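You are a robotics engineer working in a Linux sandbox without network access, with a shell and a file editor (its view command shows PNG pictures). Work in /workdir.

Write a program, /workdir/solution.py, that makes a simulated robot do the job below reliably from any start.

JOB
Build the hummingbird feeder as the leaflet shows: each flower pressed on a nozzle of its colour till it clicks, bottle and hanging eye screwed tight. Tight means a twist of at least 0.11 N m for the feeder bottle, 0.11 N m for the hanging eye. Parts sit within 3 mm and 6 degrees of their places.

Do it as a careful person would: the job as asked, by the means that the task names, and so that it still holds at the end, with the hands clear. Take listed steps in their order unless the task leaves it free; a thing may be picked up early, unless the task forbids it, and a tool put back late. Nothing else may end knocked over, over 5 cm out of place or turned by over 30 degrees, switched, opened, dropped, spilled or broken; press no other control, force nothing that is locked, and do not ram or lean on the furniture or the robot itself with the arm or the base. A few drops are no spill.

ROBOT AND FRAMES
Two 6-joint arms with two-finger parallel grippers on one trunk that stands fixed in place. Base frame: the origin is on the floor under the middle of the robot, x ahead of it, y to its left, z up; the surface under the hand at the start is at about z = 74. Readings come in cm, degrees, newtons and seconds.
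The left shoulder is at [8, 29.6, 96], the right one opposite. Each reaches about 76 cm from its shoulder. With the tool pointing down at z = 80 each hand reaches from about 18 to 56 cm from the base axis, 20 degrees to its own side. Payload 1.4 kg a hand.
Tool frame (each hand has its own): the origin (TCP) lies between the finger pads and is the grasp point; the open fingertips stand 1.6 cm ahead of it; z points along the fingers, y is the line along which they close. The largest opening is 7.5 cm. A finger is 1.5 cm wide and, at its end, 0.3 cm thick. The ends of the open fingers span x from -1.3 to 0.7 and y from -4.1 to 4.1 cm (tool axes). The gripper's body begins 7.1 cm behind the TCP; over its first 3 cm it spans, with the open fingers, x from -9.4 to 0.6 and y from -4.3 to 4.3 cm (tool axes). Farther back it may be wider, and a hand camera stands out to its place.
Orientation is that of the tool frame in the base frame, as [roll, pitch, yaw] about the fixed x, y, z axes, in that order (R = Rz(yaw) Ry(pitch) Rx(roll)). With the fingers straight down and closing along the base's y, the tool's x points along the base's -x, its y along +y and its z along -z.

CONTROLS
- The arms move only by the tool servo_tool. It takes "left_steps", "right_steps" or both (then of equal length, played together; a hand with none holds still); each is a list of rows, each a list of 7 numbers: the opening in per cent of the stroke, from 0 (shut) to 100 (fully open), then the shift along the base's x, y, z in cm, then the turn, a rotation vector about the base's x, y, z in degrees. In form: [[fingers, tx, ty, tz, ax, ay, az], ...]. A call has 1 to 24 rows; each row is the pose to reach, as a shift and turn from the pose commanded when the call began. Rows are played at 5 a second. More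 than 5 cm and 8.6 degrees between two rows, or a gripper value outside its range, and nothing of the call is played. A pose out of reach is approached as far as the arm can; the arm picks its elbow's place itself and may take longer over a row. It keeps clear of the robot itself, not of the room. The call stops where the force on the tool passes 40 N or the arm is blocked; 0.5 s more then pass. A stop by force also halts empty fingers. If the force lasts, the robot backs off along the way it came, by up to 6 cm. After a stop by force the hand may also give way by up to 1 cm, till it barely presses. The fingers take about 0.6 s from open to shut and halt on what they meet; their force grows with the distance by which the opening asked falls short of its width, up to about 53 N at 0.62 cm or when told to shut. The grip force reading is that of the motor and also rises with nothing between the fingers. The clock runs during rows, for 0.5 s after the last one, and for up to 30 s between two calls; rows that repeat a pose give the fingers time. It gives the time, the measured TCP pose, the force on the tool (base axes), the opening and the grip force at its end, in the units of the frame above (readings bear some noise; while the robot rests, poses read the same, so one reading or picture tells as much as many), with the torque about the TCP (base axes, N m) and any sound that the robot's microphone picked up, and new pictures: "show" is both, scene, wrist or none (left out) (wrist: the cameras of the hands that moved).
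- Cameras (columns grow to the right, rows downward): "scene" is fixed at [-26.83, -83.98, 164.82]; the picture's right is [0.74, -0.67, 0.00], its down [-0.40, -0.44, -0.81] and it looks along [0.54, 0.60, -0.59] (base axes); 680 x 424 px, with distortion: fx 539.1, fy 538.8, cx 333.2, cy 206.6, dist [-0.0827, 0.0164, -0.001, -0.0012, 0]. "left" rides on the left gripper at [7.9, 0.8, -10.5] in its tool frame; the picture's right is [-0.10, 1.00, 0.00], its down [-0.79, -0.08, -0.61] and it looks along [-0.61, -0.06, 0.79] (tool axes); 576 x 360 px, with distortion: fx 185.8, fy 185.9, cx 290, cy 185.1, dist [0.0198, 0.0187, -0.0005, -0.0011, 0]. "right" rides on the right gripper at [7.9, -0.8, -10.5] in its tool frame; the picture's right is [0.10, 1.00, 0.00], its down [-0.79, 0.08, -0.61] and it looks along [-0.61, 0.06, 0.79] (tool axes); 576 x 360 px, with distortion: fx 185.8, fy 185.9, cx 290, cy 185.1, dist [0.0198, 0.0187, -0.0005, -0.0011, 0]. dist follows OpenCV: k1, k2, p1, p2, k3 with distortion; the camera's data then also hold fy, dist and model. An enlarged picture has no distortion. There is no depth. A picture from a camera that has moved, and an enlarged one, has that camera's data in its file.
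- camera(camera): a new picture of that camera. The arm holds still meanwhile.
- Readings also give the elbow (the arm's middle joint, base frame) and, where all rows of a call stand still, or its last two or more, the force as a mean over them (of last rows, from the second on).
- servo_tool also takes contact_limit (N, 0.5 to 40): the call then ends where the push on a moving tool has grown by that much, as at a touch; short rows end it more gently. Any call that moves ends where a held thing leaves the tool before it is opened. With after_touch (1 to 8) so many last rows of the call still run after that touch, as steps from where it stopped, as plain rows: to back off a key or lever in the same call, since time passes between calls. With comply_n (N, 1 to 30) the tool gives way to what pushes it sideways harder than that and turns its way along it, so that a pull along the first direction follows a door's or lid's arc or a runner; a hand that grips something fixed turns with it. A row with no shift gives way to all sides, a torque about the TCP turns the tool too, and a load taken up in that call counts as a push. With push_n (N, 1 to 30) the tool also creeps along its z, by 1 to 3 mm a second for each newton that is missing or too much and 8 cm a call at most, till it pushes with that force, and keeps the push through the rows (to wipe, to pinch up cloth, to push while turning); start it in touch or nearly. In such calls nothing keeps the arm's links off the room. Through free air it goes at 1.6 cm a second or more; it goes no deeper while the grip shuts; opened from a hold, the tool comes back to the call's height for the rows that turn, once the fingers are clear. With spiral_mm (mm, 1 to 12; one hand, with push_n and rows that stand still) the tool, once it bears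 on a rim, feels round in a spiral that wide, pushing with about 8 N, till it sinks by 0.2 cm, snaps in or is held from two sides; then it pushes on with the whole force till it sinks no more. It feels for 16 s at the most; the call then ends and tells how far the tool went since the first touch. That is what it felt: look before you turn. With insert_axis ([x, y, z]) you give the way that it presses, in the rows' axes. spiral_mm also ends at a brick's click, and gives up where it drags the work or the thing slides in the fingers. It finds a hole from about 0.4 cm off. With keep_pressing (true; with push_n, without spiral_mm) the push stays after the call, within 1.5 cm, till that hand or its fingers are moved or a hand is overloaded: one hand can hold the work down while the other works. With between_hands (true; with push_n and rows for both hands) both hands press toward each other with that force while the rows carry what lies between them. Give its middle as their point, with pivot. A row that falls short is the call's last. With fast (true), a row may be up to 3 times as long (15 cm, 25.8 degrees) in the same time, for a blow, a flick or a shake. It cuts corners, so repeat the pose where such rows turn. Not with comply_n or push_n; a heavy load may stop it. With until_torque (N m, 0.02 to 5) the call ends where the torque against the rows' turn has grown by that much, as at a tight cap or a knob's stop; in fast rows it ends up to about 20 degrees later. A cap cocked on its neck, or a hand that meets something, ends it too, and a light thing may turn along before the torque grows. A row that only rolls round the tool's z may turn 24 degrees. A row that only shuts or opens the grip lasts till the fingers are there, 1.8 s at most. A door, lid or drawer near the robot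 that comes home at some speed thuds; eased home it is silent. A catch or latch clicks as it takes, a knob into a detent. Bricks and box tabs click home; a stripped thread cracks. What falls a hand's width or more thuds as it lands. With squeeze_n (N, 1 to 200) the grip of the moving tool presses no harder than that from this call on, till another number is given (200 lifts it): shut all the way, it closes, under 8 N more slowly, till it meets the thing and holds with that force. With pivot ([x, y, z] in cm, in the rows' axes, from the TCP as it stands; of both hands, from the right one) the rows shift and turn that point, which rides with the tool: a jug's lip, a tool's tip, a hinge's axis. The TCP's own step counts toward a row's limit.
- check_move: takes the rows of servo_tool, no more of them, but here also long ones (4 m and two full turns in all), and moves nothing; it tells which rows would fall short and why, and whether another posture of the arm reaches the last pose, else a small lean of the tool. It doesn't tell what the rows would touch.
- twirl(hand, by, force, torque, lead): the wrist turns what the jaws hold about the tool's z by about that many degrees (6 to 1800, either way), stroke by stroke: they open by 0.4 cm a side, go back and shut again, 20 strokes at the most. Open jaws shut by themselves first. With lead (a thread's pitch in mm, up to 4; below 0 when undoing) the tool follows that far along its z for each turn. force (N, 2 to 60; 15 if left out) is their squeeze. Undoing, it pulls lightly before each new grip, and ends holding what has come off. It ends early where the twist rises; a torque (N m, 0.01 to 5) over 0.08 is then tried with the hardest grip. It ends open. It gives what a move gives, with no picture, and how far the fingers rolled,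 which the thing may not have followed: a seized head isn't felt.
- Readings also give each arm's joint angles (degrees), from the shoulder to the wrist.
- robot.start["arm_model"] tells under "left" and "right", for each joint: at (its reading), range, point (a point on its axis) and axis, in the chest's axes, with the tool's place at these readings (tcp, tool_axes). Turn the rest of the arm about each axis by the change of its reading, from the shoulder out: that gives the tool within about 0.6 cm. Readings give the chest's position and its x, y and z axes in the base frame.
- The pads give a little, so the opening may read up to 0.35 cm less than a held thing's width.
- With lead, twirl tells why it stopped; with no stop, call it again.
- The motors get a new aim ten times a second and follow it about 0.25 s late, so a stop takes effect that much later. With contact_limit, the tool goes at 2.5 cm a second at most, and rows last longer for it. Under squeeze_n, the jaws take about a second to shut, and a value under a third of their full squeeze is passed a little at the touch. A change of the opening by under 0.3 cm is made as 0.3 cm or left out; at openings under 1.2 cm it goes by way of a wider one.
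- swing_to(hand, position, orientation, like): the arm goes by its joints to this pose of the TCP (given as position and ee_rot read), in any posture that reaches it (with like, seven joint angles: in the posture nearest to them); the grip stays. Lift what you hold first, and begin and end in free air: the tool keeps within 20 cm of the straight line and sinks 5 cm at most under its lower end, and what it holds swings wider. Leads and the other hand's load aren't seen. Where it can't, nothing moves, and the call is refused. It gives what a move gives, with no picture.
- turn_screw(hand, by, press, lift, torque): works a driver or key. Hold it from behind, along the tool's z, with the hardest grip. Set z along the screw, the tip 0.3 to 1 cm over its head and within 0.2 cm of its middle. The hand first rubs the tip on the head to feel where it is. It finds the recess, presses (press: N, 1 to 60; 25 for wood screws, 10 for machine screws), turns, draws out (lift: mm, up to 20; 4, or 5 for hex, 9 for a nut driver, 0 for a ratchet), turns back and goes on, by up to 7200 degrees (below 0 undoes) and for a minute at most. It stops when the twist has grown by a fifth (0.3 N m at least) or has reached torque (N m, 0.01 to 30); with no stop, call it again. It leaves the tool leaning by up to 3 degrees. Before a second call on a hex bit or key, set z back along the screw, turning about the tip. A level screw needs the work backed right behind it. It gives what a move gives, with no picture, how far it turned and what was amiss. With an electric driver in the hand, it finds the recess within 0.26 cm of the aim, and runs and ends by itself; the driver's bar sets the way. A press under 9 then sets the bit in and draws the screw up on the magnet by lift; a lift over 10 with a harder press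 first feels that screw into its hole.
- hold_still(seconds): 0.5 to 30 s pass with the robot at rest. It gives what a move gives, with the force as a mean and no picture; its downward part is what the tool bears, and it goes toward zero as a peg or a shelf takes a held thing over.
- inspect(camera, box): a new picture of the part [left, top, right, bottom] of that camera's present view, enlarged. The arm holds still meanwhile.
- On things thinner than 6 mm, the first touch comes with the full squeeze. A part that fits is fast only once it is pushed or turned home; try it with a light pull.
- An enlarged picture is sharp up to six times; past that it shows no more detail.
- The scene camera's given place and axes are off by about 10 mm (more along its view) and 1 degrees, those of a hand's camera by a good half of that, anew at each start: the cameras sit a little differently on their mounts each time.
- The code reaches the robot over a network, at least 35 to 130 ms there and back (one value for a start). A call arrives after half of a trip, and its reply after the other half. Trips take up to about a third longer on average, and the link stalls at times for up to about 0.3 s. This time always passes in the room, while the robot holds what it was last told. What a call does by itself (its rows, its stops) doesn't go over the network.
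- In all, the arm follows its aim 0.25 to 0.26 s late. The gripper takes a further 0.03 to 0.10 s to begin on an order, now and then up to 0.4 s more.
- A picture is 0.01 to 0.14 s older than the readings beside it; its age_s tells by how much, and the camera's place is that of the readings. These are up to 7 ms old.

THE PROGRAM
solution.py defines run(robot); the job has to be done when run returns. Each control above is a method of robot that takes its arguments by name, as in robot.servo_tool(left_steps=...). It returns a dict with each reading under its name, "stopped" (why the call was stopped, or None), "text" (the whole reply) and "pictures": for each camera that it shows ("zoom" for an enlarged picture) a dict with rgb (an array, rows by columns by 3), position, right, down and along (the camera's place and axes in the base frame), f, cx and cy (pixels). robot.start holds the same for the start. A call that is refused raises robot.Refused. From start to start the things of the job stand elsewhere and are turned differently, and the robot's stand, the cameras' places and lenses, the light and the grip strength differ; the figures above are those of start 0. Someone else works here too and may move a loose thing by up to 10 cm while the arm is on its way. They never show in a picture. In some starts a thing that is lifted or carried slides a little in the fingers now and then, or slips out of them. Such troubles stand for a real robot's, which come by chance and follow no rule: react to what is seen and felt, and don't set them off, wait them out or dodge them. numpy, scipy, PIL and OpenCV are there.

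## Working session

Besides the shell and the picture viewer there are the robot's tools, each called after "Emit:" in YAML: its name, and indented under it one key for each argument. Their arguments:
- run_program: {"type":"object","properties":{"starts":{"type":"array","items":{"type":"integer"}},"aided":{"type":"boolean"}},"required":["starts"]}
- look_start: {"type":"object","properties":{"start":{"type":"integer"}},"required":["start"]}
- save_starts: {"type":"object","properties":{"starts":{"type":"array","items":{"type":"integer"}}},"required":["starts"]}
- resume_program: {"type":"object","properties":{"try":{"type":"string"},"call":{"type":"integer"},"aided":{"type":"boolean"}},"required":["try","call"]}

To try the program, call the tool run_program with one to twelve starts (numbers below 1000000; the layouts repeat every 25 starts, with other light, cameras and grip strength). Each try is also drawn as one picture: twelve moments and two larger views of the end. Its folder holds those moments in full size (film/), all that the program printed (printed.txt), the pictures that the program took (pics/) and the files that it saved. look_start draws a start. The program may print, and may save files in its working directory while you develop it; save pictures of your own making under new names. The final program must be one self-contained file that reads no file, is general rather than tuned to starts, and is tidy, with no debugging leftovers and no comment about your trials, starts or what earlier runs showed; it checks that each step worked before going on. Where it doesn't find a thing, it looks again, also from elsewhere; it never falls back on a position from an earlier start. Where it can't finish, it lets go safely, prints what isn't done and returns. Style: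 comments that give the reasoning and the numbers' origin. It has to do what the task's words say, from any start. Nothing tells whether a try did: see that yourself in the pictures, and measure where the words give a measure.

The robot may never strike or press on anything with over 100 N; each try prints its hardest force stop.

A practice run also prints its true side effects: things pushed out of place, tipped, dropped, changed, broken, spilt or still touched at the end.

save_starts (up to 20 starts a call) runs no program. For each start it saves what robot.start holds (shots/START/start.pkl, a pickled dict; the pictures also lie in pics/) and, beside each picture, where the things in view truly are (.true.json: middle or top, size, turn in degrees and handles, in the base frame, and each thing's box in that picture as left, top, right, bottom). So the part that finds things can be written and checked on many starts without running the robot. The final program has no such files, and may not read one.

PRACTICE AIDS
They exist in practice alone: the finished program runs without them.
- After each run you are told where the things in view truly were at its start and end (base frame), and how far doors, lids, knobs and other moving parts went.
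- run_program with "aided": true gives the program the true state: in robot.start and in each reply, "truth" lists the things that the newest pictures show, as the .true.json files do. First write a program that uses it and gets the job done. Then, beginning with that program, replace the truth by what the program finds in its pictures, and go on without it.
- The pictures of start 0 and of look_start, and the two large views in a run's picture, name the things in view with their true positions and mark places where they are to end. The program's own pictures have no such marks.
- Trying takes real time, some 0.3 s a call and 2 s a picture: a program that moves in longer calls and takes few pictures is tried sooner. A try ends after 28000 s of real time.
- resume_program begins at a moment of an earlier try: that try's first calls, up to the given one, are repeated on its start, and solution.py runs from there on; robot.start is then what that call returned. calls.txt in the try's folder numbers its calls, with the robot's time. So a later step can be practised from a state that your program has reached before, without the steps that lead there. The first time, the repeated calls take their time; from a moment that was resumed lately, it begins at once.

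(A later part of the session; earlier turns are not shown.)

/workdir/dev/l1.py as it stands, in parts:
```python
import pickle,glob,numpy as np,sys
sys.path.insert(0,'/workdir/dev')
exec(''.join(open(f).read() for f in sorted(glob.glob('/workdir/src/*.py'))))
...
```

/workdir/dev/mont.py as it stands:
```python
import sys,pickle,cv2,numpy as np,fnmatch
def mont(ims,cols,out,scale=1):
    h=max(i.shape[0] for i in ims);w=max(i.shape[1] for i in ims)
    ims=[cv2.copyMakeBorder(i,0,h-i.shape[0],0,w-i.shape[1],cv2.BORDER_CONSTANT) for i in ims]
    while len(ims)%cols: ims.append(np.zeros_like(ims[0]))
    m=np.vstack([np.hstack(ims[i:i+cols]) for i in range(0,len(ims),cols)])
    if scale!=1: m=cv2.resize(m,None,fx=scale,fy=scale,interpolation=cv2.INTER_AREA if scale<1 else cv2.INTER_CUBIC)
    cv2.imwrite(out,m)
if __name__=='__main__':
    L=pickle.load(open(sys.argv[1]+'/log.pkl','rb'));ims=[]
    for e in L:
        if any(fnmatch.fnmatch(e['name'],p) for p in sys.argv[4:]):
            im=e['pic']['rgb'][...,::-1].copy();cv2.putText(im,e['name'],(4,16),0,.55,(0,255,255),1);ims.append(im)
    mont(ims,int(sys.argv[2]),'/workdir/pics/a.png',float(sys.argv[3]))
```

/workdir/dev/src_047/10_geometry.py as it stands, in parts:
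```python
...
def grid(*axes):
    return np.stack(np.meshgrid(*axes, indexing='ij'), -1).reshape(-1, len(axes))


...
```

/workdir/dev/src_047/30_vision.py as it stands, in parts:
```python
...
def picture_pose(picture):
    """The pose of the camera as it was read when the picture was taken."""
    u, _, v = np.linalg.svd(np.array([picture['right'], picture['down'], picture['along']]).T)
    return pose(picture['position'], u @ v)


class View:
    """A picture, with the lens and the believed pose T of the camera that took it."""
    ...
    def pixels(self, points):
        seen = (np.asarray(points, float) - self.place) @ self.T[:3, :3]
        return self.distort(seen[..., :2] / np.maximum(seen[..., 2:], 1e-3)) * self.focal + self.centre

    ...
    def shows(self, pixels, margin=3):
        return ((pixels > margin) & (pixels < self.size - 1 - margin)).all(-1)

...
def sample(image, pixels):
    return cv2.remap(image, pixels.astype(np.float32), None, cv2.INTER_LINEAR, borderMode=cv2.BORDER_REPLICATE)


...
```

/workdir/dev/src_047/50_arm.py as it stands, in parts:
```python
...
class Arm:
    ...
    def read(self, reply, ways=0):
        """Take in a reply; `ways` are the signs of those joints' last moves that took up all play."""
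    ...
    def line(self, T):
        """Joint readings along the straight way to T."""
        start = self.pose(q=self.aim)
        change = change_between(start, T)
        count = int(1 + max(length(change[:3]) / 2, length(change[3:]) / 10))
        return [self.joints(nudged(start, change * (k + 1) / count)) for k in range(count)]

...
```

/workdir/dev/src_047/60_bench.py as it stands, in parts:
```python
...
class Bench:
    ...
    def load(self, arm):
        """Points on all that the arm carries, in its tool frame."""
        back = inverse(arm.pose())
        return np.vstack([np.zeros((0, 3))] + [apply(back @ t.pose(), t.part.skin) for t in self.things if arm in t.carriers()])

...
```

Emit:
run_program:
  starts: [275,276,277,278,279,280,281,282,283,284,285,286]
  aided: true

```text
start 275: the program ran to its end; ended at 1161 s after 734 calls; force stops 0; side effects: none; picture: runs/047_start275/film.png
truly, at the start (base frame, cm): feeder basin middle [38.7, 4.9, 76.7], turned 156.0 degrees; feeder cover middle [63.3, 15.6, 74.9], turned -13.0 degrees; rain hood middle [45.3, -20.0, 75.7], turned -130.0 degrees; ant cup middle [36.1, -39.9, 75.0], turned -93.0 degrees; yellow feeder flower middle [45.0, 56.8, 75.0], turned -57.0 degrees; white feeder flower middle [45.2, 45.6, 75.0], turned -168.0 degrees; yellow feeder flower middle [38.6, 47.5, 75.0], turned 39.0 degrees; white feeder flower middle [44.3, 38.8, 75.0], turned -29.0 degrees; yellow feeder flower middle [58.6, 44.0, 75.0], turned 159.0 degrees; white feeder flower middle [76.9, 33.6, 75.0], turned -88.0 degrees; feeder bottle middle [64.3, -22.4, 76.8], turned 136.0 degrees; hanging eye middle [59.1, -10.8, 74.9], turned -77.0 degrees
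truly, at the end (base frame, cm): feeder basin middle [31.6, -12.7, 76.7], turned 119.0 degrees; feeder cover middle [31.5, -12.7, 77.5], turned -71.0 degrees; rain hood middle [31.6, -12.7, 90.5], turned -36.0 degrees; ant cup middle [31.6, -12.7, 93.2], turned 52.0 degrees; yellow feeder flower middle [34.7, -9.0, 78.0], turned 111.0 degrees; white feeder flower middle [36.3, -13.7, 78.0], turned -161.0 degrees; yellow feeder flower middle [33.1, -17.4, 78.0], turned -43.0 degrees; white feeder flower middle [29.9, -8.1, 78.0], turned -136.0 degrees; yellow feeder flower middle [26.7, -11.8, 78.0], turned 11.0 degrees; white feeder flower middle [28.3, -16.4, 78.0], turned 165.0 degrees; feeder bottle middle [31.6, -12.7, 86.7], turned -60.0 degrees; hanging eye middle [31.6, -12.7, 96.2], turned -75.0 degrees; corner post middle [40.3, -84.4, 80.3], turned 0.0 degrees; corner post middle [45.5, -84.4, 80.3], turned -90.0 degrees
END left: [] calls 734 clock 1160.7
stat {'route': [61.0, 5.0], 'servo_tool': [482.0, 2666.0], 'inspect': [158.0, 265.0], 'fit': [1260.0, 80.0], 'camera': [94.0, 152.0]} real 3209

start 276: the program ran to its end; ended at 1019 s after 650 calls; force stops 0; side effects: none; picture: runs/047_start276/film.png
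truly, at the start (base frame, cm): feeder basin middle [62.2, -7.7, 76.7], turned -106.0 degrees; feeder cover middle [63.9, 15.2, 74.9], turned 158.0 degrees; rain hood middle [61.2, -27.7, 75.7], turned -99.0 degrees; ant cup middle [45.8, -34.8, 75.0], turned -55.0 degrees; yellow feeder flower middle [35.8, 11.2, 75.0], turned -41.0 degrees; white feeder flower middle [50.1, 17.3, 75.0], turned -37.0 degrees; yellow feeder flower middle [52.2, 8.3, 75.0], turned 4.0 degrees; white feeder flower middle [55.3, 32.7, 75.0], turned -81.0 degrees; yellow feeder flower middle [62.5, 35.7, 75.0], turned 91.0 degrees; white feeder flower middle [53.9, 42.4, 75.0], turned 50.0 degrees; feeder bottle middle [37.6, -3.7, 76.8], turned -157.0 degrees; hanging eye middle [45.3, -15.1, 74.9], turned 149.0 degrees
truly, at the end (base frame, cm): feeder basin middle [30.5, -9.0, 76.7], turned -90.0 degrees; feeder cover middle [30.6, -9.0, 77.5], turned 108.0 degrees; rain hood middle [30.5, -9.1, 90.5], turned 115.0 degrees; ant cup middle [30.5, -9.0, 93.2], turned -142.0 degrees; yellow feeder flower middle [29.0, -4.3, 78.0], turned -66.0 degrees; white feeder flower middle [33.8, -5.3, 78.0], turned -107.0 degrees; yellow feeder flower middle [35.4, -10.0, 78.0], turned 14.0 degrees; white feeder flower middle [32.1, -13.6, 78.0], turned -177.0 degrees; yellow feeder flower middle [27.3, -12.6, 78.0], turned 92.0 degrees; white feeder flower middle [25.8, -8.0, 78.0], turned 45.0 degrees; feeder bottle middle [30.5, -9.0, 86.7], turned -72.0 degrees; hanging eye middle [30.5, -9.0, 96.2], turned -67.0 degrees
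END left: [] calls 650 clock 1018.7
stat {'route': [62.0, 7.0], 'servo_tool': [437.0, 2674.0], 'inspect': [134.0, 187.0], 'fit': [872.0, 55.0], 'camera': [79.0, 117.0]} real 3079

start 277: the program ran to its end; ended at 1299 s after 813 calls; force stops 0; side effects: none; picture: runs/047_start277/film.png
truly, at the start (base frame, cm): feeder basin middle [43.0, -6.8, 76.7], turned 4.0 degrees; feeder cover middle [41.7, 10.9, 74.9], turned 177.0 degrees; rain hood middle [74.2, -31.1, 75.7], turned 179.0 degrees; ant cup middle [38.2, -21.2, 75.0], turned -99.0 degrees; yellow feeder flower middle [50.8, 22.6, 75.0], turned 18.0 degrees; white feeder flower middle [68.2, 5.8, 75.0], turned -26.0 degrees; yellow feeder flower middle [54.4, 28.5, 75.0], turned -79.0 degrees; white feeder flower middle [73.0, 27.0, 75.0], turned 163.0 degrees; yellow feeder flower middle [75.5, 4.5, 75.0], turned -94.0 degrees; white feeder flower middle [42.0, 30.0, 75.0], turned -72.0 degrees; feeder bottle middle [55.7, -24.4, 76.8], turned -29.0 degrees; hanging eye middle [58.9, -5.2, 74.9], turned 68.0 degrees; table football ball middle [55.7, -38.2, 76.3], turned 45.0 degrees; small wooden dish middle [55.7, -38.7, 75.4], turned -124.0 degrees
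truly, at the end (base frame, cm): feeder basin middle [29.3, -8.1, 76.7], turned -54.0 degrees; feeder cover middle [29.3, -8.1, 77.5], turned 53.0 degrees; rain hood middle [29.3, -8.1, 90.5], turned -33.0 degrees; ant cup middle [29.3, -8.2, 93.2], turned 27.0 degrees; white feeder flower middle [26.3, -12.0, 78.0], turned -150.0 degrees; yellow feeder flower middle [31.2, -12.6, 78.0], turned 177.0 degrees; yellow feeder flower middle [24.4, -7.5, 78.0], turned -111.0 degrees; white feeder flower middle [34.1, -8.7, 78.0], turned 127.0 degrees; feeder bottle middle [29.3, -8.1, 86.7], turned -18.0 degrees; hanging eye middle [29.3, -8.1, 96.2], turned 116.0 degrees
END left: [] calls 813 clock 1298.5
stat {'route': [73.0, 7.0], 'servo_tool': [540.0, 2998.0], 'inspect': [176.0, 260.0], 'fit': [1047.0, 66.0], 'camera': [97.0, 151.0]} real 3525

start 278: the program ran to its end; ended at 1068 s after 655 calls; force stops 0; side effects: none; picture: runs/047_start278/film.png
truly, at the start (base frame, cm): feeder basin middle [61.8, -6.8, 76.7], turned 103.0 degrees; feeder cover middle [25.2, 13.7, 74.9], turned 97.0 degrees; rain hood middle [58.2, -29.1, 75.7], turned 145.0 degrees; ant cup middle [45.5, -15.5, 75.0], turned -95.0 degrees; yellow feeder flower middle [55.3, 17.5, 75.0], turned 125.0 degrees; white feeder flower middle [49.1, 18.7, 75.0], turned 147.0 degrees; yellow feeder flower middle [35.0, 27.0, 75.0], turned 122.0 degrees; white feeder flower middle [48.7, 29.5, 75.0], turned 0.0 degrees; yellow feeder flower middle [62.1, 24.2, 75.0], turned -54.0 degrees; white feeder flower middle [63.5, 31.5, 75.0], turned -48.0 degrees; feeder bottle middle [39.1, 1.2, 76.8], turned 7.0 degrees; hanging eye middle [43.4, -23.1, 74.9], turned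 13.0 degrees
truly, at the end (base frame, cm): feeder basin middle [29.0, -8.6, 76.7], turned 105.0 degrees; feeder cover middle [29.1, -8.6, 77.5], turned 133.0 degrees; rain hood middle [29.0, -8.6, 90.5], turned 45.0 degrees; ant cup middle [29.0, -8.6, 93.2], turned 106.0 degrees; yellow feeder flower middle [27.6, -13.3, 78.0], turned 75.0 degrees; white feeder flower middle [32.4, -12.2, 78.0], turned 94.0 degrees; yellow feeder flower middle [25.7, -5.0, 78.0], turned 73.0 degrees; white feeder flower middle [30.5, -4.0, 78.0], turned -82.0 degrees; yellow feeder flower middle [33.8, -7.6, 78.0], turned -75.0 degrees; white feeder flower middle [24.3, -9.7, 78.0], turned -80.0 degrees; feeder bottle middle [29.0, -8.6, 86.7], turned -115.0 degrees; hanging eye middle [29.0, -8.6, 96.2], turned -61.0 degrees; table football ball middle [52.7, -51.7, 76.3], turned 50.0 degrees; small wooden dish middle [52.8, -52.1, 75.4], turned -119.0 degrees
END left: [] calls 655 clock 1067.6
stat {'route': [57.0, 6.0], 'servo_tool': [434.0, 2603.0], 'inspect': [140.0, 227.0], 'fit': [1133.0, 70.0], 'camera': [81.0, 133.0]} real 3078

start 279: the program ran to its end; ended at 1040 s after 657 calls; force stops 0; side effects: none; picture: runs/047_start279/film.png
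truly, at the start (base frame, cm): feeder basin middle [51.1, -4.9, 76.7], turned -92.0 degrees; feeder cover middle [45.2, 17.6, 74.9], turned -79.0 degrees; rain hood middle [53.6, -23.8, 75.7], turned 177.0 degrees; ant cup middle [30.3, -45.2, 75.0], turned 130.0 degrees; yellow feeder flower middle [38.7, 4.5, 75.0], turned 105.0 degrees; white feeder flower middle [54.0, 43.7, 75.0], turned -56.0 degrees; yellow feeder flower middle [68.9, 37.1, 75.0], turned 170.0 degrees; white feeder flower middle [63.4, 7.8, 75.0], turned -9.0 degrees; yellow feeder flower middle [56.6, 26.1, 75.0], turned -1.0 degrees; white feeder flower middle [62.2, 13.0, 75.0], turned 3.0 degrees; feeder bottle middle [30.0, -3.2, 76.8], turned -94.0 degrees; hanging eye middle [44.1, -45.9, 74.9], turned 167.0 degrees
truly, at the end (base frame, cm): feeder basin middle [30.5, -6.5, 76.7], turned -177.0 degrees; feeder cover middle [30.4, -6.5, 77.5], turned -85.0 degrees; rain hood middle [30.5, -6.5, 90.5], turned 38.0 degrees; ant cup middle [30.5, -6.5, 93.2], turned 100.0 degrees; yellow feeder flower middle [26.0, -4.4, 78.0], turned 95.0 degrees; white feeder flower middle [30.0, -1.6, 78.0], turned -130.0 degrees; yellow feeder flower middle [30.9, -11.3, 78.0], turned 129.0 degrees; white feeder flower middle [26.5, -9.3, 78.0], turned -95.0 degrees; yellow feeder flower middle [34.4, -3.6, 78.0], turned 110.0 degrees; white feeder flower middle [34.9, -8.5, 78.0], turned -19.0 degrees; feeder bottle middle [30.5, -6.5, 86.7], turned 152.0 degrees; hanging eye middle [30.5, -6.5, 96.2], turned -61.0 degrees; table football ball middle [53.9, -49.8, 76.3], turned 61.0 degrees
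END left: [] calls 657 clock 1039.5
stat {'route': [63.0, 8.0], 'servo_tool': [437.0, 2702.0], 'inspect': [140.0, 213.0], 'fit': [919.0, 53.0], 'camera': [80.0, 122.0]} real 3135

start 280: the program ran to its end; ended at 1070 s after 665 calls; force stops 0; side effects: none; picture: runs/047_start280/film.png
truly, at the start (base frame, cm): feeder basin middle [61.2, -4.2, 76.7], turned 86.0 degrees; feeder cover middle [53.9, 34.1, 74.9], turned 80.0 degrees; rain hood middle [59.6, -23.8, 75.7], turned -88.0 degrees; ant cup middle [30.5, -40.3, 75.0], turned -118.0 degrees; yellow feeder flower middle [35.4, 11.4, 75.0], turned -21.0 degrees; white feeder flower middle [29.4, 40.2, 75.0], turned -134.0 degrees; yellow feeder flower middle [37.5, 34.5, 75.0], turned 133.0 degrees; white feeder flower middle [49.5, 52.0, 75.0], turned -120.0 degrees; yellow feeder flower middle [48.8, 21.1, 75.0], turned -90.0 degrees; white feeder flower middle [64.3, 17.9, 75.0], turned -41.0 degrees; feeder bottle middle [43.0, 7.3, 76.8], turned 145.0 degrees; hanging eye middle [45.3, -11.4, 74.9], turned 129.0 degrees; table football ball middle [54.6, -37.1, 76.3], turned 80.0 degrees; small wooden dish middle [54.9, -37.5, 75.4], turned -89.0 degrees
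truly, at the end (base frame, cm): feeder basin middle [29.6, -8.8, 76.7], turned 87.0 degrees; feeder cover middle [29.5, -8.9, 77.5], turned -121.0 degrees; rain hood middle [29.6, -8.9, 90.5], turned -179.0 degrees; ant cup middle [29.6, -8.8, 93.2], turned 118.0 degrees; yellow feeder flower middle [34.4, -8.9, 78.0], turned -37.0 degrees; white feeder flower middle [32.0, -4.6, 78.0], turned 83.0 degrees; yellow feeder flower middle [27.1, -4.6, 78.0], turned 19.0 degrees; white feeder flower middle [31.9, -13.1, 78.0], turned 124.0 degrees; yellow feeder flower middle [27.0, -13.1, 78.0], turned -165.0 degrees; white feeder flower middle [24.6, -8.8, 78.0], turned -173.0 degrees; feeder bottle middle [29.6, -8.8, 86.7], turned -87.0 degrees; hanging eye middle [29.6, -8.8, 96.2], turned -64.0 degrees; corner post middle [40.3, -84.4, 80.3], turned 0.0 degrees
END left: [] calls 665 clock 1069.9
stat {'route': [63.0, 6.0], 'servo_tool': [441.0, 2580.0], 'inspect': [140.0, 217.0], 'fit': [1175.0, 84.0], 'camera': [84.0, 126.0]} real 3054

start 281: the program ran to its end; ended at 1047 s after 652 calls; force stops 0; side effects: none; picture: runs/047_start281/film.png
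truly, at the start (base frame, cm): feeder basin middle [44.9, -8.2, 76.7], turned 62.0 degrees; feeder cover middle [60.9, 18.3, 74.9], turned 101.0 degrees; rain hood middle [61.2, -33.7, 75.7], turned -153.0 degrees; ant cup middle [48.8, -40.1, 75.0], turned 78.0 degrees; yellow feeder flower middle [66.7, 30.2, 75.0], turned 81.0 degrees; white feeder flower middle [49.4, 31.7, 75.0], turned 103.0 degrees; yellow feeder flower middle [49.4, 15.8, 75.0], turned 14.0 degrees; white feeder flower middle [30.6, 37.4, 75.0], turned 125.0 degrees; yellow feeder flower middle [47.4, 24.7, 75.0], turned 106.0 degrees; white feeder flower middle [56.4, 47.7, 75.0], turned -52.0 degrees; feeder bottle middle [39.8, -38.9, 76.8], turned -16.0 degrees; hanging eye middle [45.1, -23.8, 74.9], turned 4.0 degrees; table football ball middle [62.2, -48.5, 76.3], turned 70.0 degrees; small wooden dish middle [62.4, -48.9, 75.4], turned -99.0 degrees
truly, at the end (base frame, cm): feeder basin middle [30.9, -8.8, 76.7], turned 66.0 degrees; feeder cover middle [30.9, -8.8, 77.5], turned 56.0 degrees; rain hood middle [30.9, -8.8, 90.5], turned 63.0 degrees; ant cup middle [31.0, -8.8, 93.2], turned -138.0 degrees; yellow feeder flower middle [26.0, -8.4, 78.0], turned -57.0 degrees; white feeder flower middle [28.2, -12.8, 78.0], turned 18.0 degrees; yellow feeder flower middle [33.0, -13.2, 78.0], turned -28.0 degrees; white feeder flower middle [28.7, -4.4, 78.0], turned 15.0 degrees; yellow feeder flower middle [33.6, -4.7, 78.0], turned 14.0 degrees; white feeder flower middle [35.8, -9.1, 78.0], turned -159.0 degrees; feeder bottle middle [30.9, -8.8, 86.7], turned 94.0 degrees; hanging eye middle [30.9, -8.8, 96.2], turned -67.0 degrees
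END left: [] calls 652 clock 1046.8
stat {'route': [61.0, 7.0], 'servo_tool': [428.0, 2736.0], 'inspect': [142.0, 205.0], 'fit': [884.0, 57.0], 'camera': [82.0, 129.0]} real 3172

start 282: the program ran to its end; ended at 1113 s after 683 calls; force stops 0; side effects: none; picture: runs/047_start282/film.png
truly, at the start (base frame, cm): feeder basin middle [46.3, -11.7, 76.7], turned 175.0 degrees; feeder cover middle [39.0, 10.6, 74.9], turned -145.0 degrees; rain hood middle [68.1, -31.3, 75.7], turned 6.0 degrees; ant cup middle [52.1, -49.5, 75.0], turned 6.0 degrees; yellow feeder flower middle [58.2, 17.6, 75.0], turned 16.0 degrees; white feeder flower middle [53.0, 4.3, 75.0], turned -59.0 degrees; yellow feeder flower middle [66.0, -3.7, 75.0], turned 115.0 degrees; white feeder flower middle [50.4, 25.5, 75.0], turned 174.0 degrees; yellow feeder flower middle [71.7, 1.5, 75.0], turned 171.0 degrees; white feeder flower middle [49.1, 33.1, 75.0], turned -163.0 degrees; feeder bottle middle [45.6, -37.8, 76.8], turned -160.0 degrees; hanging eye middle [65.6, -20.0, 74.9], turned -110.0 degrees; folded yellow t-shirt middle [47.5, 77.5, 77.1], turned -89.0 degrees
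truly, at the end (base frame, cm): feeder basin middle [30.0, -9.3, 76.7], turned 124.0 degrees; feeder cover middle [30.0, -9.2, 77.5], turned 88.0 degrees; rain hood middle [30.0, -9.2, 90.5], turned 149.0 degrees; ant cup middle [30.0, -9.2, 93.2], turned 160.0 degrees; yellow feeder flower middle [30.1, -4.3, 78.0], turned 46.0 degrees; white feeder flower middle [29.8, -14.1, 78.0], turned -168.0 degrees; yellow feeder flower middle [34.1, -11.8, 78.0], turned 107.0 degrees; white feeder flower middle [25.8, -6.7, 78.0], turned 12.0 degrees; yellow feeder flower middle [25.7, -11.6, 78.0], turned 52.0 degrees; white feeder flower middle [34.3, -6.9, 78.0], turned 49.0 degrees; feeder bottle middle [30.0, -9.3, 86.7], turned -131.0 degrees; hanging eye middle [30.0, -9.3, 96.2], turned -69.0 degrees
END left: [] calls 683 clock 1112.4
stat {'route': [63.0, 5.0], 'servo_tool': [473.0, 2833.0], 'inspect': [134.0, 186.0], 'fit': [827.0, 53.0], 'camera': [76.0, 115.0]} real 3229

start 283: the program ran to its end; ended at 1169 s after 690 calls; force stops 0; side effects: none; picture: runs/047_start283/film.png
truly, at the start (base frame, cm): feeder basin middle [60.8, -3.9, 76.7], turned -176.0 degrees; feeder cover middle [54.4, 16.6, 74.9], turned 69.0 degrees; rain hood middle [58.7, -23.7, 75.7], turned -90.0 degrees; ant cup middle [29.8, -33.6, 75.0], turned 44.0 degrees; yellow feeder flower middle [68.9, 8.9, 75.0], turned -8.0 degrees; white feeder flower middle [32.4, 31.2, 75.0], turned 135.0 degrees; yellow feeder flower middle [23.6, 31.1, 75.0], turned 162.0 degrees; white feeder flower middle [48.1, 47.3, 75.0], turned -146.0 degrees; yellow feeder flower middle [41.8, 5.3, 75.0], turned 110.0 degrees; white feeder flower middle [52.1, 38.1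, 75.0], turned 31.0 degrees; feeder bottle middle [41.9, -7.1, 76.8], turned -52.0 degrees; hanging eye middle [39.6, -45.7, 74.9], turned -89.0 degrees; table football ball middle [50.7, -43.8, 76.3], turned 100.0 degrees; small wooden dish middle [51.1, -44.0, 75.4], turned -68.0 degrees
truly, at the end (base frame, cm): feeder basin middle [30.0, -8.6, 76.7], turned 132.0 degrees; feeder cover middle [30.0, -8.6, 77.5], turned 86.0 degrees; rain hood middle [30.0, -8.6, 90.5], turned 41.0 degrees; ant cup middle [30.0, -8.6, 93.2], turned 95.0 degrees; yellow feeder flower middle [25.6, -10.8, 78.0], turned -126.0 degrees; white feeder flower middle [34.4, -6.4, 78.0], turned 17.0 degrees; yellow feeder flower middle [30.3, -3.7, 78.0], turned -12.0 degrees; white feeder flower middle [25.9, -5.9, 78.0], turned 12.0 degrees; yellow feeder flower middle [34.1, -11.3, 78.0], turned 35.0 degrees; white feeder flower middle [29.7, -13.5, 78.0], turned -86.0 degrees; feeder bottle middle [30.0, -8.6, 86.7], turned 46.0 degrees; hanging eye middle [30.0, -8.6, 96.2], turned -69.0 degrees; table football ball middle [50.7, -43.8, 76.3], turned 100.0 degrees; small wooden dish middle [51.1, -44.0, 75.4], turned -68.0 degrees
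END left: [] calls 690 clock 1169.0
stat {'route': [62.0, 6.0], 'servo_tool': [464.0, 2943.0], 'inspect': [142.0, 241.0], 'fit': [1011.0, 65.0], 'camera': [84.0, 135.0]} real 3433

start 284: the program ran to its end; ended at 2311 s after 1700 calls; force stops 0; side effects: feeder cover on the floor; picture: runs/047_start284/film.png
truly, at the start (base frame, cm): feeder basin middle [47.9, -17.1, 76.7], turned -90.0 degrees; feeder cover middle [37.9, 2.7, 74.9], turned -100.0 degrees; rain hood middle [61.1, -41.6, 75.7], turned -99.0 degrees; ant cup middle [32.1, -23.2, 75.0], turned -47.0 degrees; yellow feeder flower middle [43.5, 21.8, 75.0], turned -154.0 degrees; white feeder flower middle [41.2, 32.2, 75.0], turned -60.0 degrees; yellow feeder flower middle [53.3, 7.1, 75.0], turned -143.0 degrees; white feeder flower middle [65.8, 10.7, 75.0], turned -33.0 degrees; yellow feeder flower middle [64.2, -6.6, 75.0], turned 110.0 degrees; white feeder flower middle [59.7, 24.6, 75.0], turned 33.0 degrees; feeder bottle middle [44.2, -30.4, 76.8], turned 50.0 degrees; hanging eye middle [35.2, -45.2, 74.9], turned -10.0 degrees; table football ball middle [44.5, -46.5, 76.3], turned 80.0 degrees; small wooden dish middle [44.8, -46.9, 75.4], turned -89.0 degrees
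truly, at the end (base frame, cm): feeder basin middle [47.9, -17.1, 76.7], turned -90.0 degrees; rain hood middle [61.1, -41.6, 75.7], turned -99.0 degrees; ant cup middle [32.1, -23.2, 75.0], turned -47.0 degrees; yellow feeder flower middle [43.5, 21.8, 75.0], turned -154.0 degrees; white feeder flower middle [41.2, 32.2, 75.0], turned -60.0 degrees; yellow feeder flower middle [53.3, 7.1, 75.0], turned -143.0 degrees; white feeder flower middle [65.8, 10.7, 75.0], turned -33.0 degrees; yellow feeder flower middle [64.2, -6.6, 75.0], turned 110.0 degrees; white feeder flower middle [59.7, 24.6, 75.0], turned 33.0 degrees; feeder bottle middle [44.2, -30.4, 76.8], turned 50.0 degrees; hanging eye middle [35.2, -45.2, 74.9], turned -10.0 degrees; table football ball middle [44.5, -46.5, 76.3], turned 80.0 degrees; small wooden dish middle [44.8, -46.9, 75.4], turned -89.0 degrees; folded yellow t-shirt middle [42.5, 77.5, 77.1], turned -89.0 degrees; folded yellow t-shirt middle [43.5, 77.9, 75.0], turned -91.0 degrees
^^^^^^^
  File "solution.py", line 1266, in travel
    arm.follow(way)
    ~~~~~~~~~~^^^^^
  File "solution.py", line 973, in follow
    self.send(poses[1:-1] + end, ways, **({'fast': True} if fast else {}))
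    ~~~~~~~~~^^^^^^^^^^^^^^^^^^^^^^^^^^^^^^^^^^^^^^^^^^^^^^^^^^^^^^^^^^^^^
  File "solution.py", line 2256, in send
    s0(s,poses,ways,**o); r=tap.last; LAGS.append((tap.n,s.side,s.q,s.command,s.aim,ways,s.slack.copy(),sys._getframe(1).f_locals.get('push','x'),sys._getframe(2).f_code.co_name))
    ~~^^^^^^^^^^^^^^^^^^
  File "solution.py", line 933, in send
    reply = self.robot.servo_tool(**{self.side + '_steps': rows}, **options)
  File "solution.py", line 2221, in call
    t=time.time(); r=f(**kw); s.n+=1; assert s.n<1700,'too many calls'; STAT[name]=STAT.get(name,np.zeros(2))+[1,time.time()-t]
                                             ^^^^^^^^
AssertionError: too many calls

start 285: the program ran to its end; ended at 1043 s after 623 calls; force stops 0; side effects: none; picture: runs/047_start285/film.png
truly, at the start (base frame, cm): feeder basin middle [34.2, 1.1, 76.7], turned -49.0 degrees; feeder cover middle [63.6, 5.3, 74.9], turned 80.0 degrees; rain hood middle [63.2, -15.2, 75.7], turned -91.0 degrees; ant cup middle [42.8, -22.2, 75.0], turned -12.0 degrees; yellow feeder flower middle [58.8, 18.0, 75.0], turned -136.0 degrees; white feeder flower middle [32.9, 17.4, 75.0], turned -37.0 degrees; yellow feeder flower middle [56.0, 31.7, 75.0], turned 20.0 degrees; white feeder flower middle [28.5, 37.0, 75.0], turned 98.0 degrees; yellow feeder flower middle [50.8, 41.0, 75.0], turned -179.0 degrees; white feeder flower middle [67.6, 35.3, 75.0], turned 25.0 degrees; feeder bottle middle [38.5, -34.3, 76.8], turned 39.0 degrees; hanging eye middle [51.7, -10.0, 74.9], turned -126.0 degrees; table football ball middle [63.6, -29.8, 76.3], turned 59.0 degrees; small wooden dish middle [63.8, -30.2, 75.4], turned -109.0 degrees
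truly, at the end (base frame, cm): feeder basin middle [30.6, -8.8, 76.7], turned -14.0 degrees; feeder cover middle [30.7, -8.7, 77.5], turned 85.0 degrees; rain hood middle [30.6, -8.8, 90.5], turned 132.0 degrees; ant cup middle [30.6, -8.8, 93.2], turned -81.0 degrees; yellow feeder flower middle [26.2, -10.8, 78.0], turned 9.0 degrees; white feeder flower middle [35.1, -6.6, 78.0], turned -131.0 degrees; yellow feeder flower middle [34.7, -11.5, 78.0], turned 15.0 degrees; white feeder flower middle [26.6, -6.0, 78.0], turned 25.0 degrees; yellow feeder flower middle [31.1, -3.9, 78.0], turned 75.0 degrees; white feeder flower middle [30.3, -13.6, 78.0], turned -14.0 degrees; feeder bottle middle [30.6, -8.8, 86.7], turned 74.0 degrees; hanging eye middle [30.6, -8.8, 96.2], turned -69.0 degrees; corner post middle [40.3, -84.4, 80.3], turned 0.0 degrees
END left: [] calls 623 clock 1042.9
stat {'route': [59.0, 7.0], 'servo_tool': [421.0, 2595.0], 'inspect': [128.0, 202.0], 'fit': [894.0, 58.0], 'camera': [74.0, 117.0]} real 3019

start 286: the program ran to its end; ended at 1198 s after 737 calls; force stops 0; side effects: none; picture: runs/047_start286/film.png
truly, at the start (base frame, cm): feeder basin middle [38.1, -2.0, 76.7], turned 98.0 degrees; feeder cover middle [59.1, -5.6, 74.9], turned -139.0 degrees; rain hood middle [69.1, -41.7, 75.7], turned 175.0 degrees; ant cup middle [51.8, -40.9, 75.0], turned -108.0 degrees; yellow feeder flower middle [48.9, 29.3, 75.0], turned 145.0 degrees; white feeder flower middle [37.8, 34.1, 75.0], turned -48.0 degrees; yellow feeder flower middle [61.3, 18.7, 75.0], turned 61.0 degrees; white feeder flower middle [58.1, 25.1, 75.0], turned -35.0 degrees; yellow feeder flower middle [41.6, 18.7, 75.0],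 turned -102.0 degrees; white feeder flower middle [60.3, 9.6, 75.0], turned 97.0 degrees; feeder bottle middle [48.7, -25.6, 76.8], turned 10.0 degrees; hanging eye middle [42.7, -16.6, 74.9], turned -151.0 degrees
truly, at the end (base frame, cm): feeder basin middle [29.1, -6.4, 76.7], turned 166.0 degrees; feeder cover middle [29.1, -6.5, 77.5], turned 70.0 degrees; rain hood middle [29.1, -6.4, 90.5], turned -10.0 degrees; ant cup middle [29.0, -6.5, 93.2], turned 40.0 degrees; yellow feeder flower middle [30.8, -1.9, 78.0], turned -120.0 degrees; white feeder flower middle [26.0, -2.7, 78.0], turned -95.0 degrees; yellow feeder flower middle [32.2, -10.3, 78.0], turned -180.0 degrees; white feeder flower middle [27.4, -11.1, 78.0], turned -154.0 degrees; yellow feeder flower middle [24.3, -7.3, 78.0], turned -56.0 degrees; white feeder flower middle [33.9, -5.7, 78.0], turned 150.0 degrees; feeder bottle middle [29.1, -6.4, 86.7], turned 159.0 degrees; hanging eye middle [29.1, -6.4, 96.2], turned -58.0 degrees; table football ball middle [55.3, -53.2, 76.3], turned 115.0 degrees
END left: [] calls 737 clock 1198.2
stat {'route': [64.0, 6.0], 'servo_tool': [510.0, 2875.0], 'inspect': [146.0, 221.0], 'fit': [1111.0, 68.0], 'camera': [81.0, 118.0]} real 3329
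```

```bash
cd /workdir; dev/tb 047 170 | grep -v "tighten\|^END" | awk '/== /{n=0} n++<14' ; dev/sm 047_start284 "STEP basin" 170 | head -20; dev/rg 047_start284 29 48 | grep "cover\|\] [lr] n"
```

```text
== 047_start275
  cover turned 84
yellow flower 1: the fingers closed to 0.0 cm on the yellow flower
yellow flower 1: the yellow flower is not where it was
bottle: the fingers closed to 0.0 cm on the bottle
bottle: the bottle is not where it was
hood: the hood is not where it was
== 047_start276
yellow flower 2: the yellow flower is not where it was
== 047_start277
  cover turned 87
  [540] slip_on right    False off[1.08 1.22 4.75] F[-2.0, -0.6, 6.2] 
  [550] slip_on right    False off[1.14 1.27 4.74] F[-1.3, 0.1, 7.7] 
  [561] slip_on right    False off[1.37 1.29 4.82] F[-0.7, -0.2, 6.5] 
  [575] slip_on right    False off[0.96 1.38 4.84] F[-1.0, -1.2, 6.2] 
  [585] slip_on right    False off[1.03 1.24 4.86] F[-1.0, -1.1, 6.0] 
== 047_start278
  [344] touch_on left    False off[-0.83  0.21  0.81] F[-4.2, 9.5, -3.2] err[-0.25  0.37 -0.28] tilt2
== 047_start279
  [469] slip_on right    False off[0.06 0.17 4.45] F[3.0, 3.0, 9.5] 
== 047_start280
basin: the basin is not where it was
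bottle: the bottle is not where it was
== 047_start281
  cover turned 79
  [127] press_on left    False off[-0.17  0.22  0.7 ] F[0.4, 0.6, 8.8] 
yellow flower 3: the yellow flower is not where it was
  [288] press_on left    False off[-0.17  0.23  0.71] F[3.5, -1.0, 10.0] 
== 047_start282
== 047_start283
basin: the bottle is not where it was
== 047_start284
   [46] servo_tool None {'heard': 'thud'}
basin: the cover did not stay where it was set down
basin: the cover is nowhere to be seen
basin: the right hand did not get where it should
basin: the cover is nowhere to be seen
basin: the cover is nowhere to be seen
basin: the cover is nowhere to be seen
AssertionError: too many calls
== 047_start285
== 047_start286
STEP basin call 29 clock 48.2
  [29] fetch cover
  [29] pick left cover slant-0 tilt0 at[38  3 76]
  [36] close_on left cover slant-0 tilt0 at[38  3 76] gap 4.48
  [39] carry left  q[21 55 68 56  4  0] tilt1 slid[0.14 0.01 0.07 0.   0.11 0.1 ]
   [46] servo_tool None {'heard': 'thud'}
basin: the cover did not stay where it was set down
  [48] recover 
basin: the cover is nowhere to be seen
  [424] recover 
basin: the right hand did not get where it should
  [433] recover 
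basin: the cover is nowhere to be seen
  [810] recover 
basin: the cover is nowhere to be seen
  [1188] recover 
basin: the cover is nowhere to be seen
  [1565] recover 
^^^^^^^
  File "solution.py", line 1266, in travel
  [29] fetch cover
  [29] pick left cover slant-0 tilt0 at[38  3 76]
   [30] l n16 at[37.81  2.52 84.33] off[0.34 0.34 0.48] F[-5.3, 3.7, -0.2] T[0.03, 0.01, 0.01] g6.02  
      fit[31] left cover n322 q0.92 s0.3 d[-0.02  0.02  0.   -0.02 -0.    0.09] sd[0.19 0.19 0.19] -> [0.01 0.01 0.04]
   [32] l n3 at[37.58  2.59 79.51] off[0.48 0.08 0.9 ] F[-2.1, 2.2, 2.2] T[-0.01, 0.01, -0.01] g6.02  
      fit[33] left cover n574 q0.90 s1.3 d[-0.07  0.04  0.1  -0.12 -0.19  0.01] sd[0.12 0.12 0.11] -> [0.   0.   0.01]
   [34] l n9 at[37.49  2.6  79.35] off[0.51 0.07 0.79] F[-4.4, 4.7, 1.9] T[0.06, -0.04, -0.01] g6.02  
   [35] l n8 at[37.27  2.55 76.17] off[0.32 0.   0.78] F[-0.2, 1.6, 0.4] T[0.04, 0.01, -0.07] g6.02  
   [36] l n3 at[37.24  2.55 76.01] off[ 0.29 -0.01  0.62] F[-2.9, 3.1, 2.4] T[-0.02, -0.08, -0.02] g4.48 {'squeeze_n': 40} 
  [36] close_on left cover slant-0 tilt0 at[38  3 76] gap 4.48
   [37] l n6 at[37.17  2.53 79.3 ] off[-0.37  0.44 -0.89] F[-2.8, 2.9, -3.3] T[-0.06, -0.06, 0.03] g4.48  
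      fit[38] left cover n587 q0.88 s1.0 d[-0.11  0.1  -0.08  0.08  0.09 -0.1 ] sd[0.14 0.12 0.17] -> [0.   0.   0.01]
   [39] l n19 at[45.42 45.88 77.97] off[ 0.16 -0.21  0.72] F[0.1, -0.6, 1.0] T[-0.01, 0.05, 0.01] g4.48  
      fit[40] left cover n585 q0.87 s0.1 d[-0.01 -0.    0.01 -0.1  -0.03 -0.02] sd[0.15 0.08 0.16] -> [0.   0.   0.01]
   [42] l n8 at[45.93 45.79 77.27] off[ 0.5  -0.32  0.76] F[-1.0, -0.9, 0.9] T[-0.05, 0.01, 0.02] g4.48  
   [43] l n7 at[45.92 45.96 76.06] off[ 0.53 -0.18  0.95] F[-4.7, -1.9, 2.4] T[-0.02, 0.05, 0.08] g4.48  
   [44] l n2 at[45.86 45.97 76.17] off[-0.24 -0.34 -0.65] F[1.5, -0.3, -2.1] T[0.0, 0.03, 0.06] g4.48  
   [45] l n3 at[45.86 45.98 76.17] off[-0.23 -0.33 -0.64] F[0.6, 0.0, -1.0] T[0.02, 0.05, 0.01] g5.7  
   [46] l n5 at[45.68 45.94 79.14] off[-0.35 -0.34 -0.88] F[-0.8, -0.4, -1.5] T[0.02, -0.02, 0.02] g5.7  thud
      fit[47] left cover n616 q0.03 s2.2 d[-0.63  1.17  0.23  0.27 -0.03  1.01] sd[0.76 0.65 0.18] -> [0.03 0.02 0.07]
      fit[48] scene cover n514 q0.04 s0.3 d[ 0.    0.22 -0.01  0.01  0.01  0.31] sd[0.76 0.88 0.32] -> [0.12 0.6  0.31]
  [48] recover 
```

```bash
cd /workdir; dev/pm 2 760 047_start284:40,41,47,48; grep -n "^ *4[4-7] " runs/047_start284/calls.txt; ls runs/047_start284/pics | head -40 | tr '\n' ' '
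```

```text
44:44 74.0 s servo_tool
45:45 75.4 s servo_tool
46:46 77.0 s servo_tool
47:47 77.2 s inspect
000_left.json 000_left.png 000_right.json 000_right.png 000_scene.json 000_scene.png 004_zoom.json 004_zoom.png 005_zoom.json 005_zoom.png 006_zoom.json 006_zoom.png 008_zoom.json 008_zoom.png 009_zoom.json 009_zoom.png 010_zoom.json 010_zoom.png 014_zoom.json 014_zoom.png 016_zoom.json 016_zoom.png 017_right.json 017_right.png 020_right.json 020_right.png 022_right.json 022_right.png 028_zoom.json 028_zoom.png 030_zoom.json 030_zoom.png 031_left.json 031_left.png 034_left.json 034_left.png 036_left.json 036_left.png 039_left.json 039_left.png 
```

View /workdir/pics/a.png

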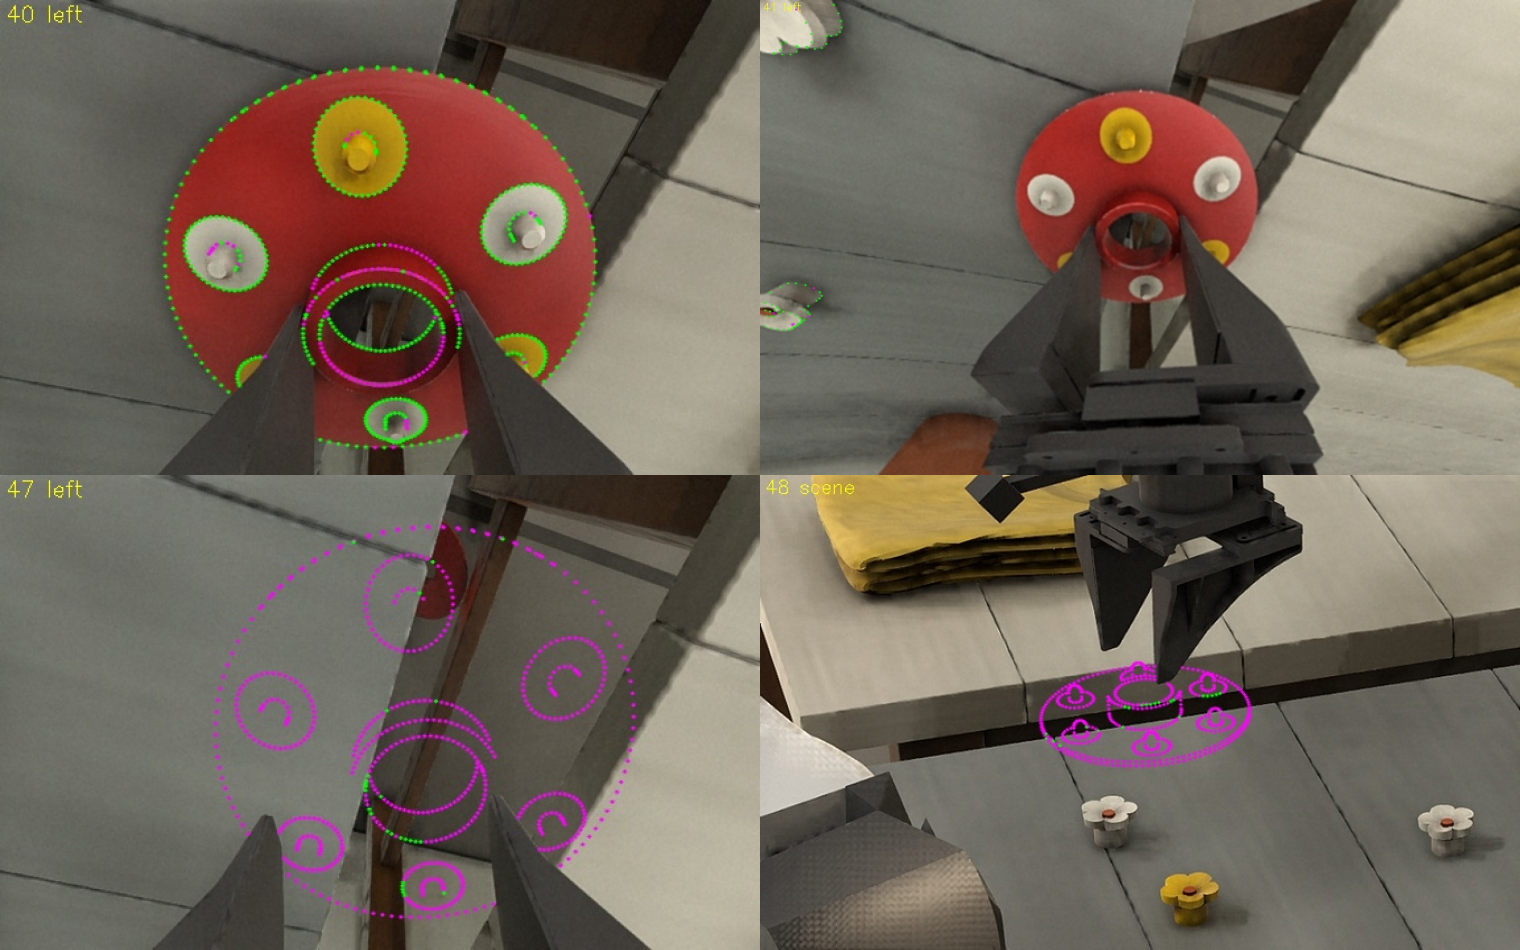

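```bash
cd /workdir; cat dev/off2.py | head -30; python3 - <<'E'
exec(open('/workdir/dev/off2.py').read())
import json,glob,sys
sys.path.insert(0,'/workdir/dev')
from mont import mont
ims=[]
for s in range(275,287):
    d=f'/workdir/runs/047_start{s}/pics/000_scene'
    j=json.load(open(d+'.json')); im=cv2.imread(d+'.png')
    j['rgb']=im[...,::-1]
    class C:
        name='scene'
        def pose(self): return picture_pose(j)
    v=View(j,C())
    xs=np.arange(100,0,-.4); ys=np.arange(85,-85,-.4)
    P=grid(xs,ys,[74.]).reshape(len(xs),len(ys),3)
    t=sample(im,v.pixels(P)); t[~v.shows(v.pixels(P))]=0
    for y in range(-80,81,10):
        u=int((85-y)/.4); cv2.line(t,(u,len(xs)-8),(u,len(xs)),(0,255,255),1); cv2.line(t,(u,120),(u,128),(0,255,255),1); cv2.putText(t,str(y),(u-8,len(xs)-10),0,.28,(0,255,255))
    for x in range(10,100,10):
        w=int((100-x)/.4); cv2.putText(t,f'-{x}',(0,w+3),0,.28,(0,255,255))
    cv2.putText(t,str(s%25),(200,14),0,.5,(0,255,0)); ims.append(cv2.resize(t,None,fx=1.25,fy=1.25))
mont(ims,3,'/workdir/pics/a.png')
E
```

```text
import json,glob,pickle
exec(open('/workdir/solution.py').read())
from PIL import Image
def pic(run,n):
    calls=[int(l.split()[0]) for l in open(f'/workdir/runs/{run}/calls.txt') if l.split()[-1] in('inspect','camera')]
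    fs=[f for f in sorted(glob.glob(f'/workdir/runs/{run}/pics/*.png'),key=lambda f:int(f.split('/')[-1].split('_')[0])) if '/000_' not in f]
    f=fs[calls.index(n)-len(calls)]; d=json.load(open(f[:-4]+'.json')); d['rgb']=np.array(Image.open(f).convert('RGB')); return d
def state(run,cp,n):
    job,_=load_job(f'/workdir/runs/{run}/cp_{cp}.pkl',None)
    lags=pickle.load(open(f'/workdir/runs/{run}/lags.pkl','rb')); shots=pickle.load(open(f'/workdir/runs/{run}/shots.pkl','rb'))
    for a in job.arms:
        l=[k for k in lags if k[0]<=n and k[1]==a.side]
        if l: a.q=l[-1][2]
    return job,[s for s in shots if s['n']==n]
```

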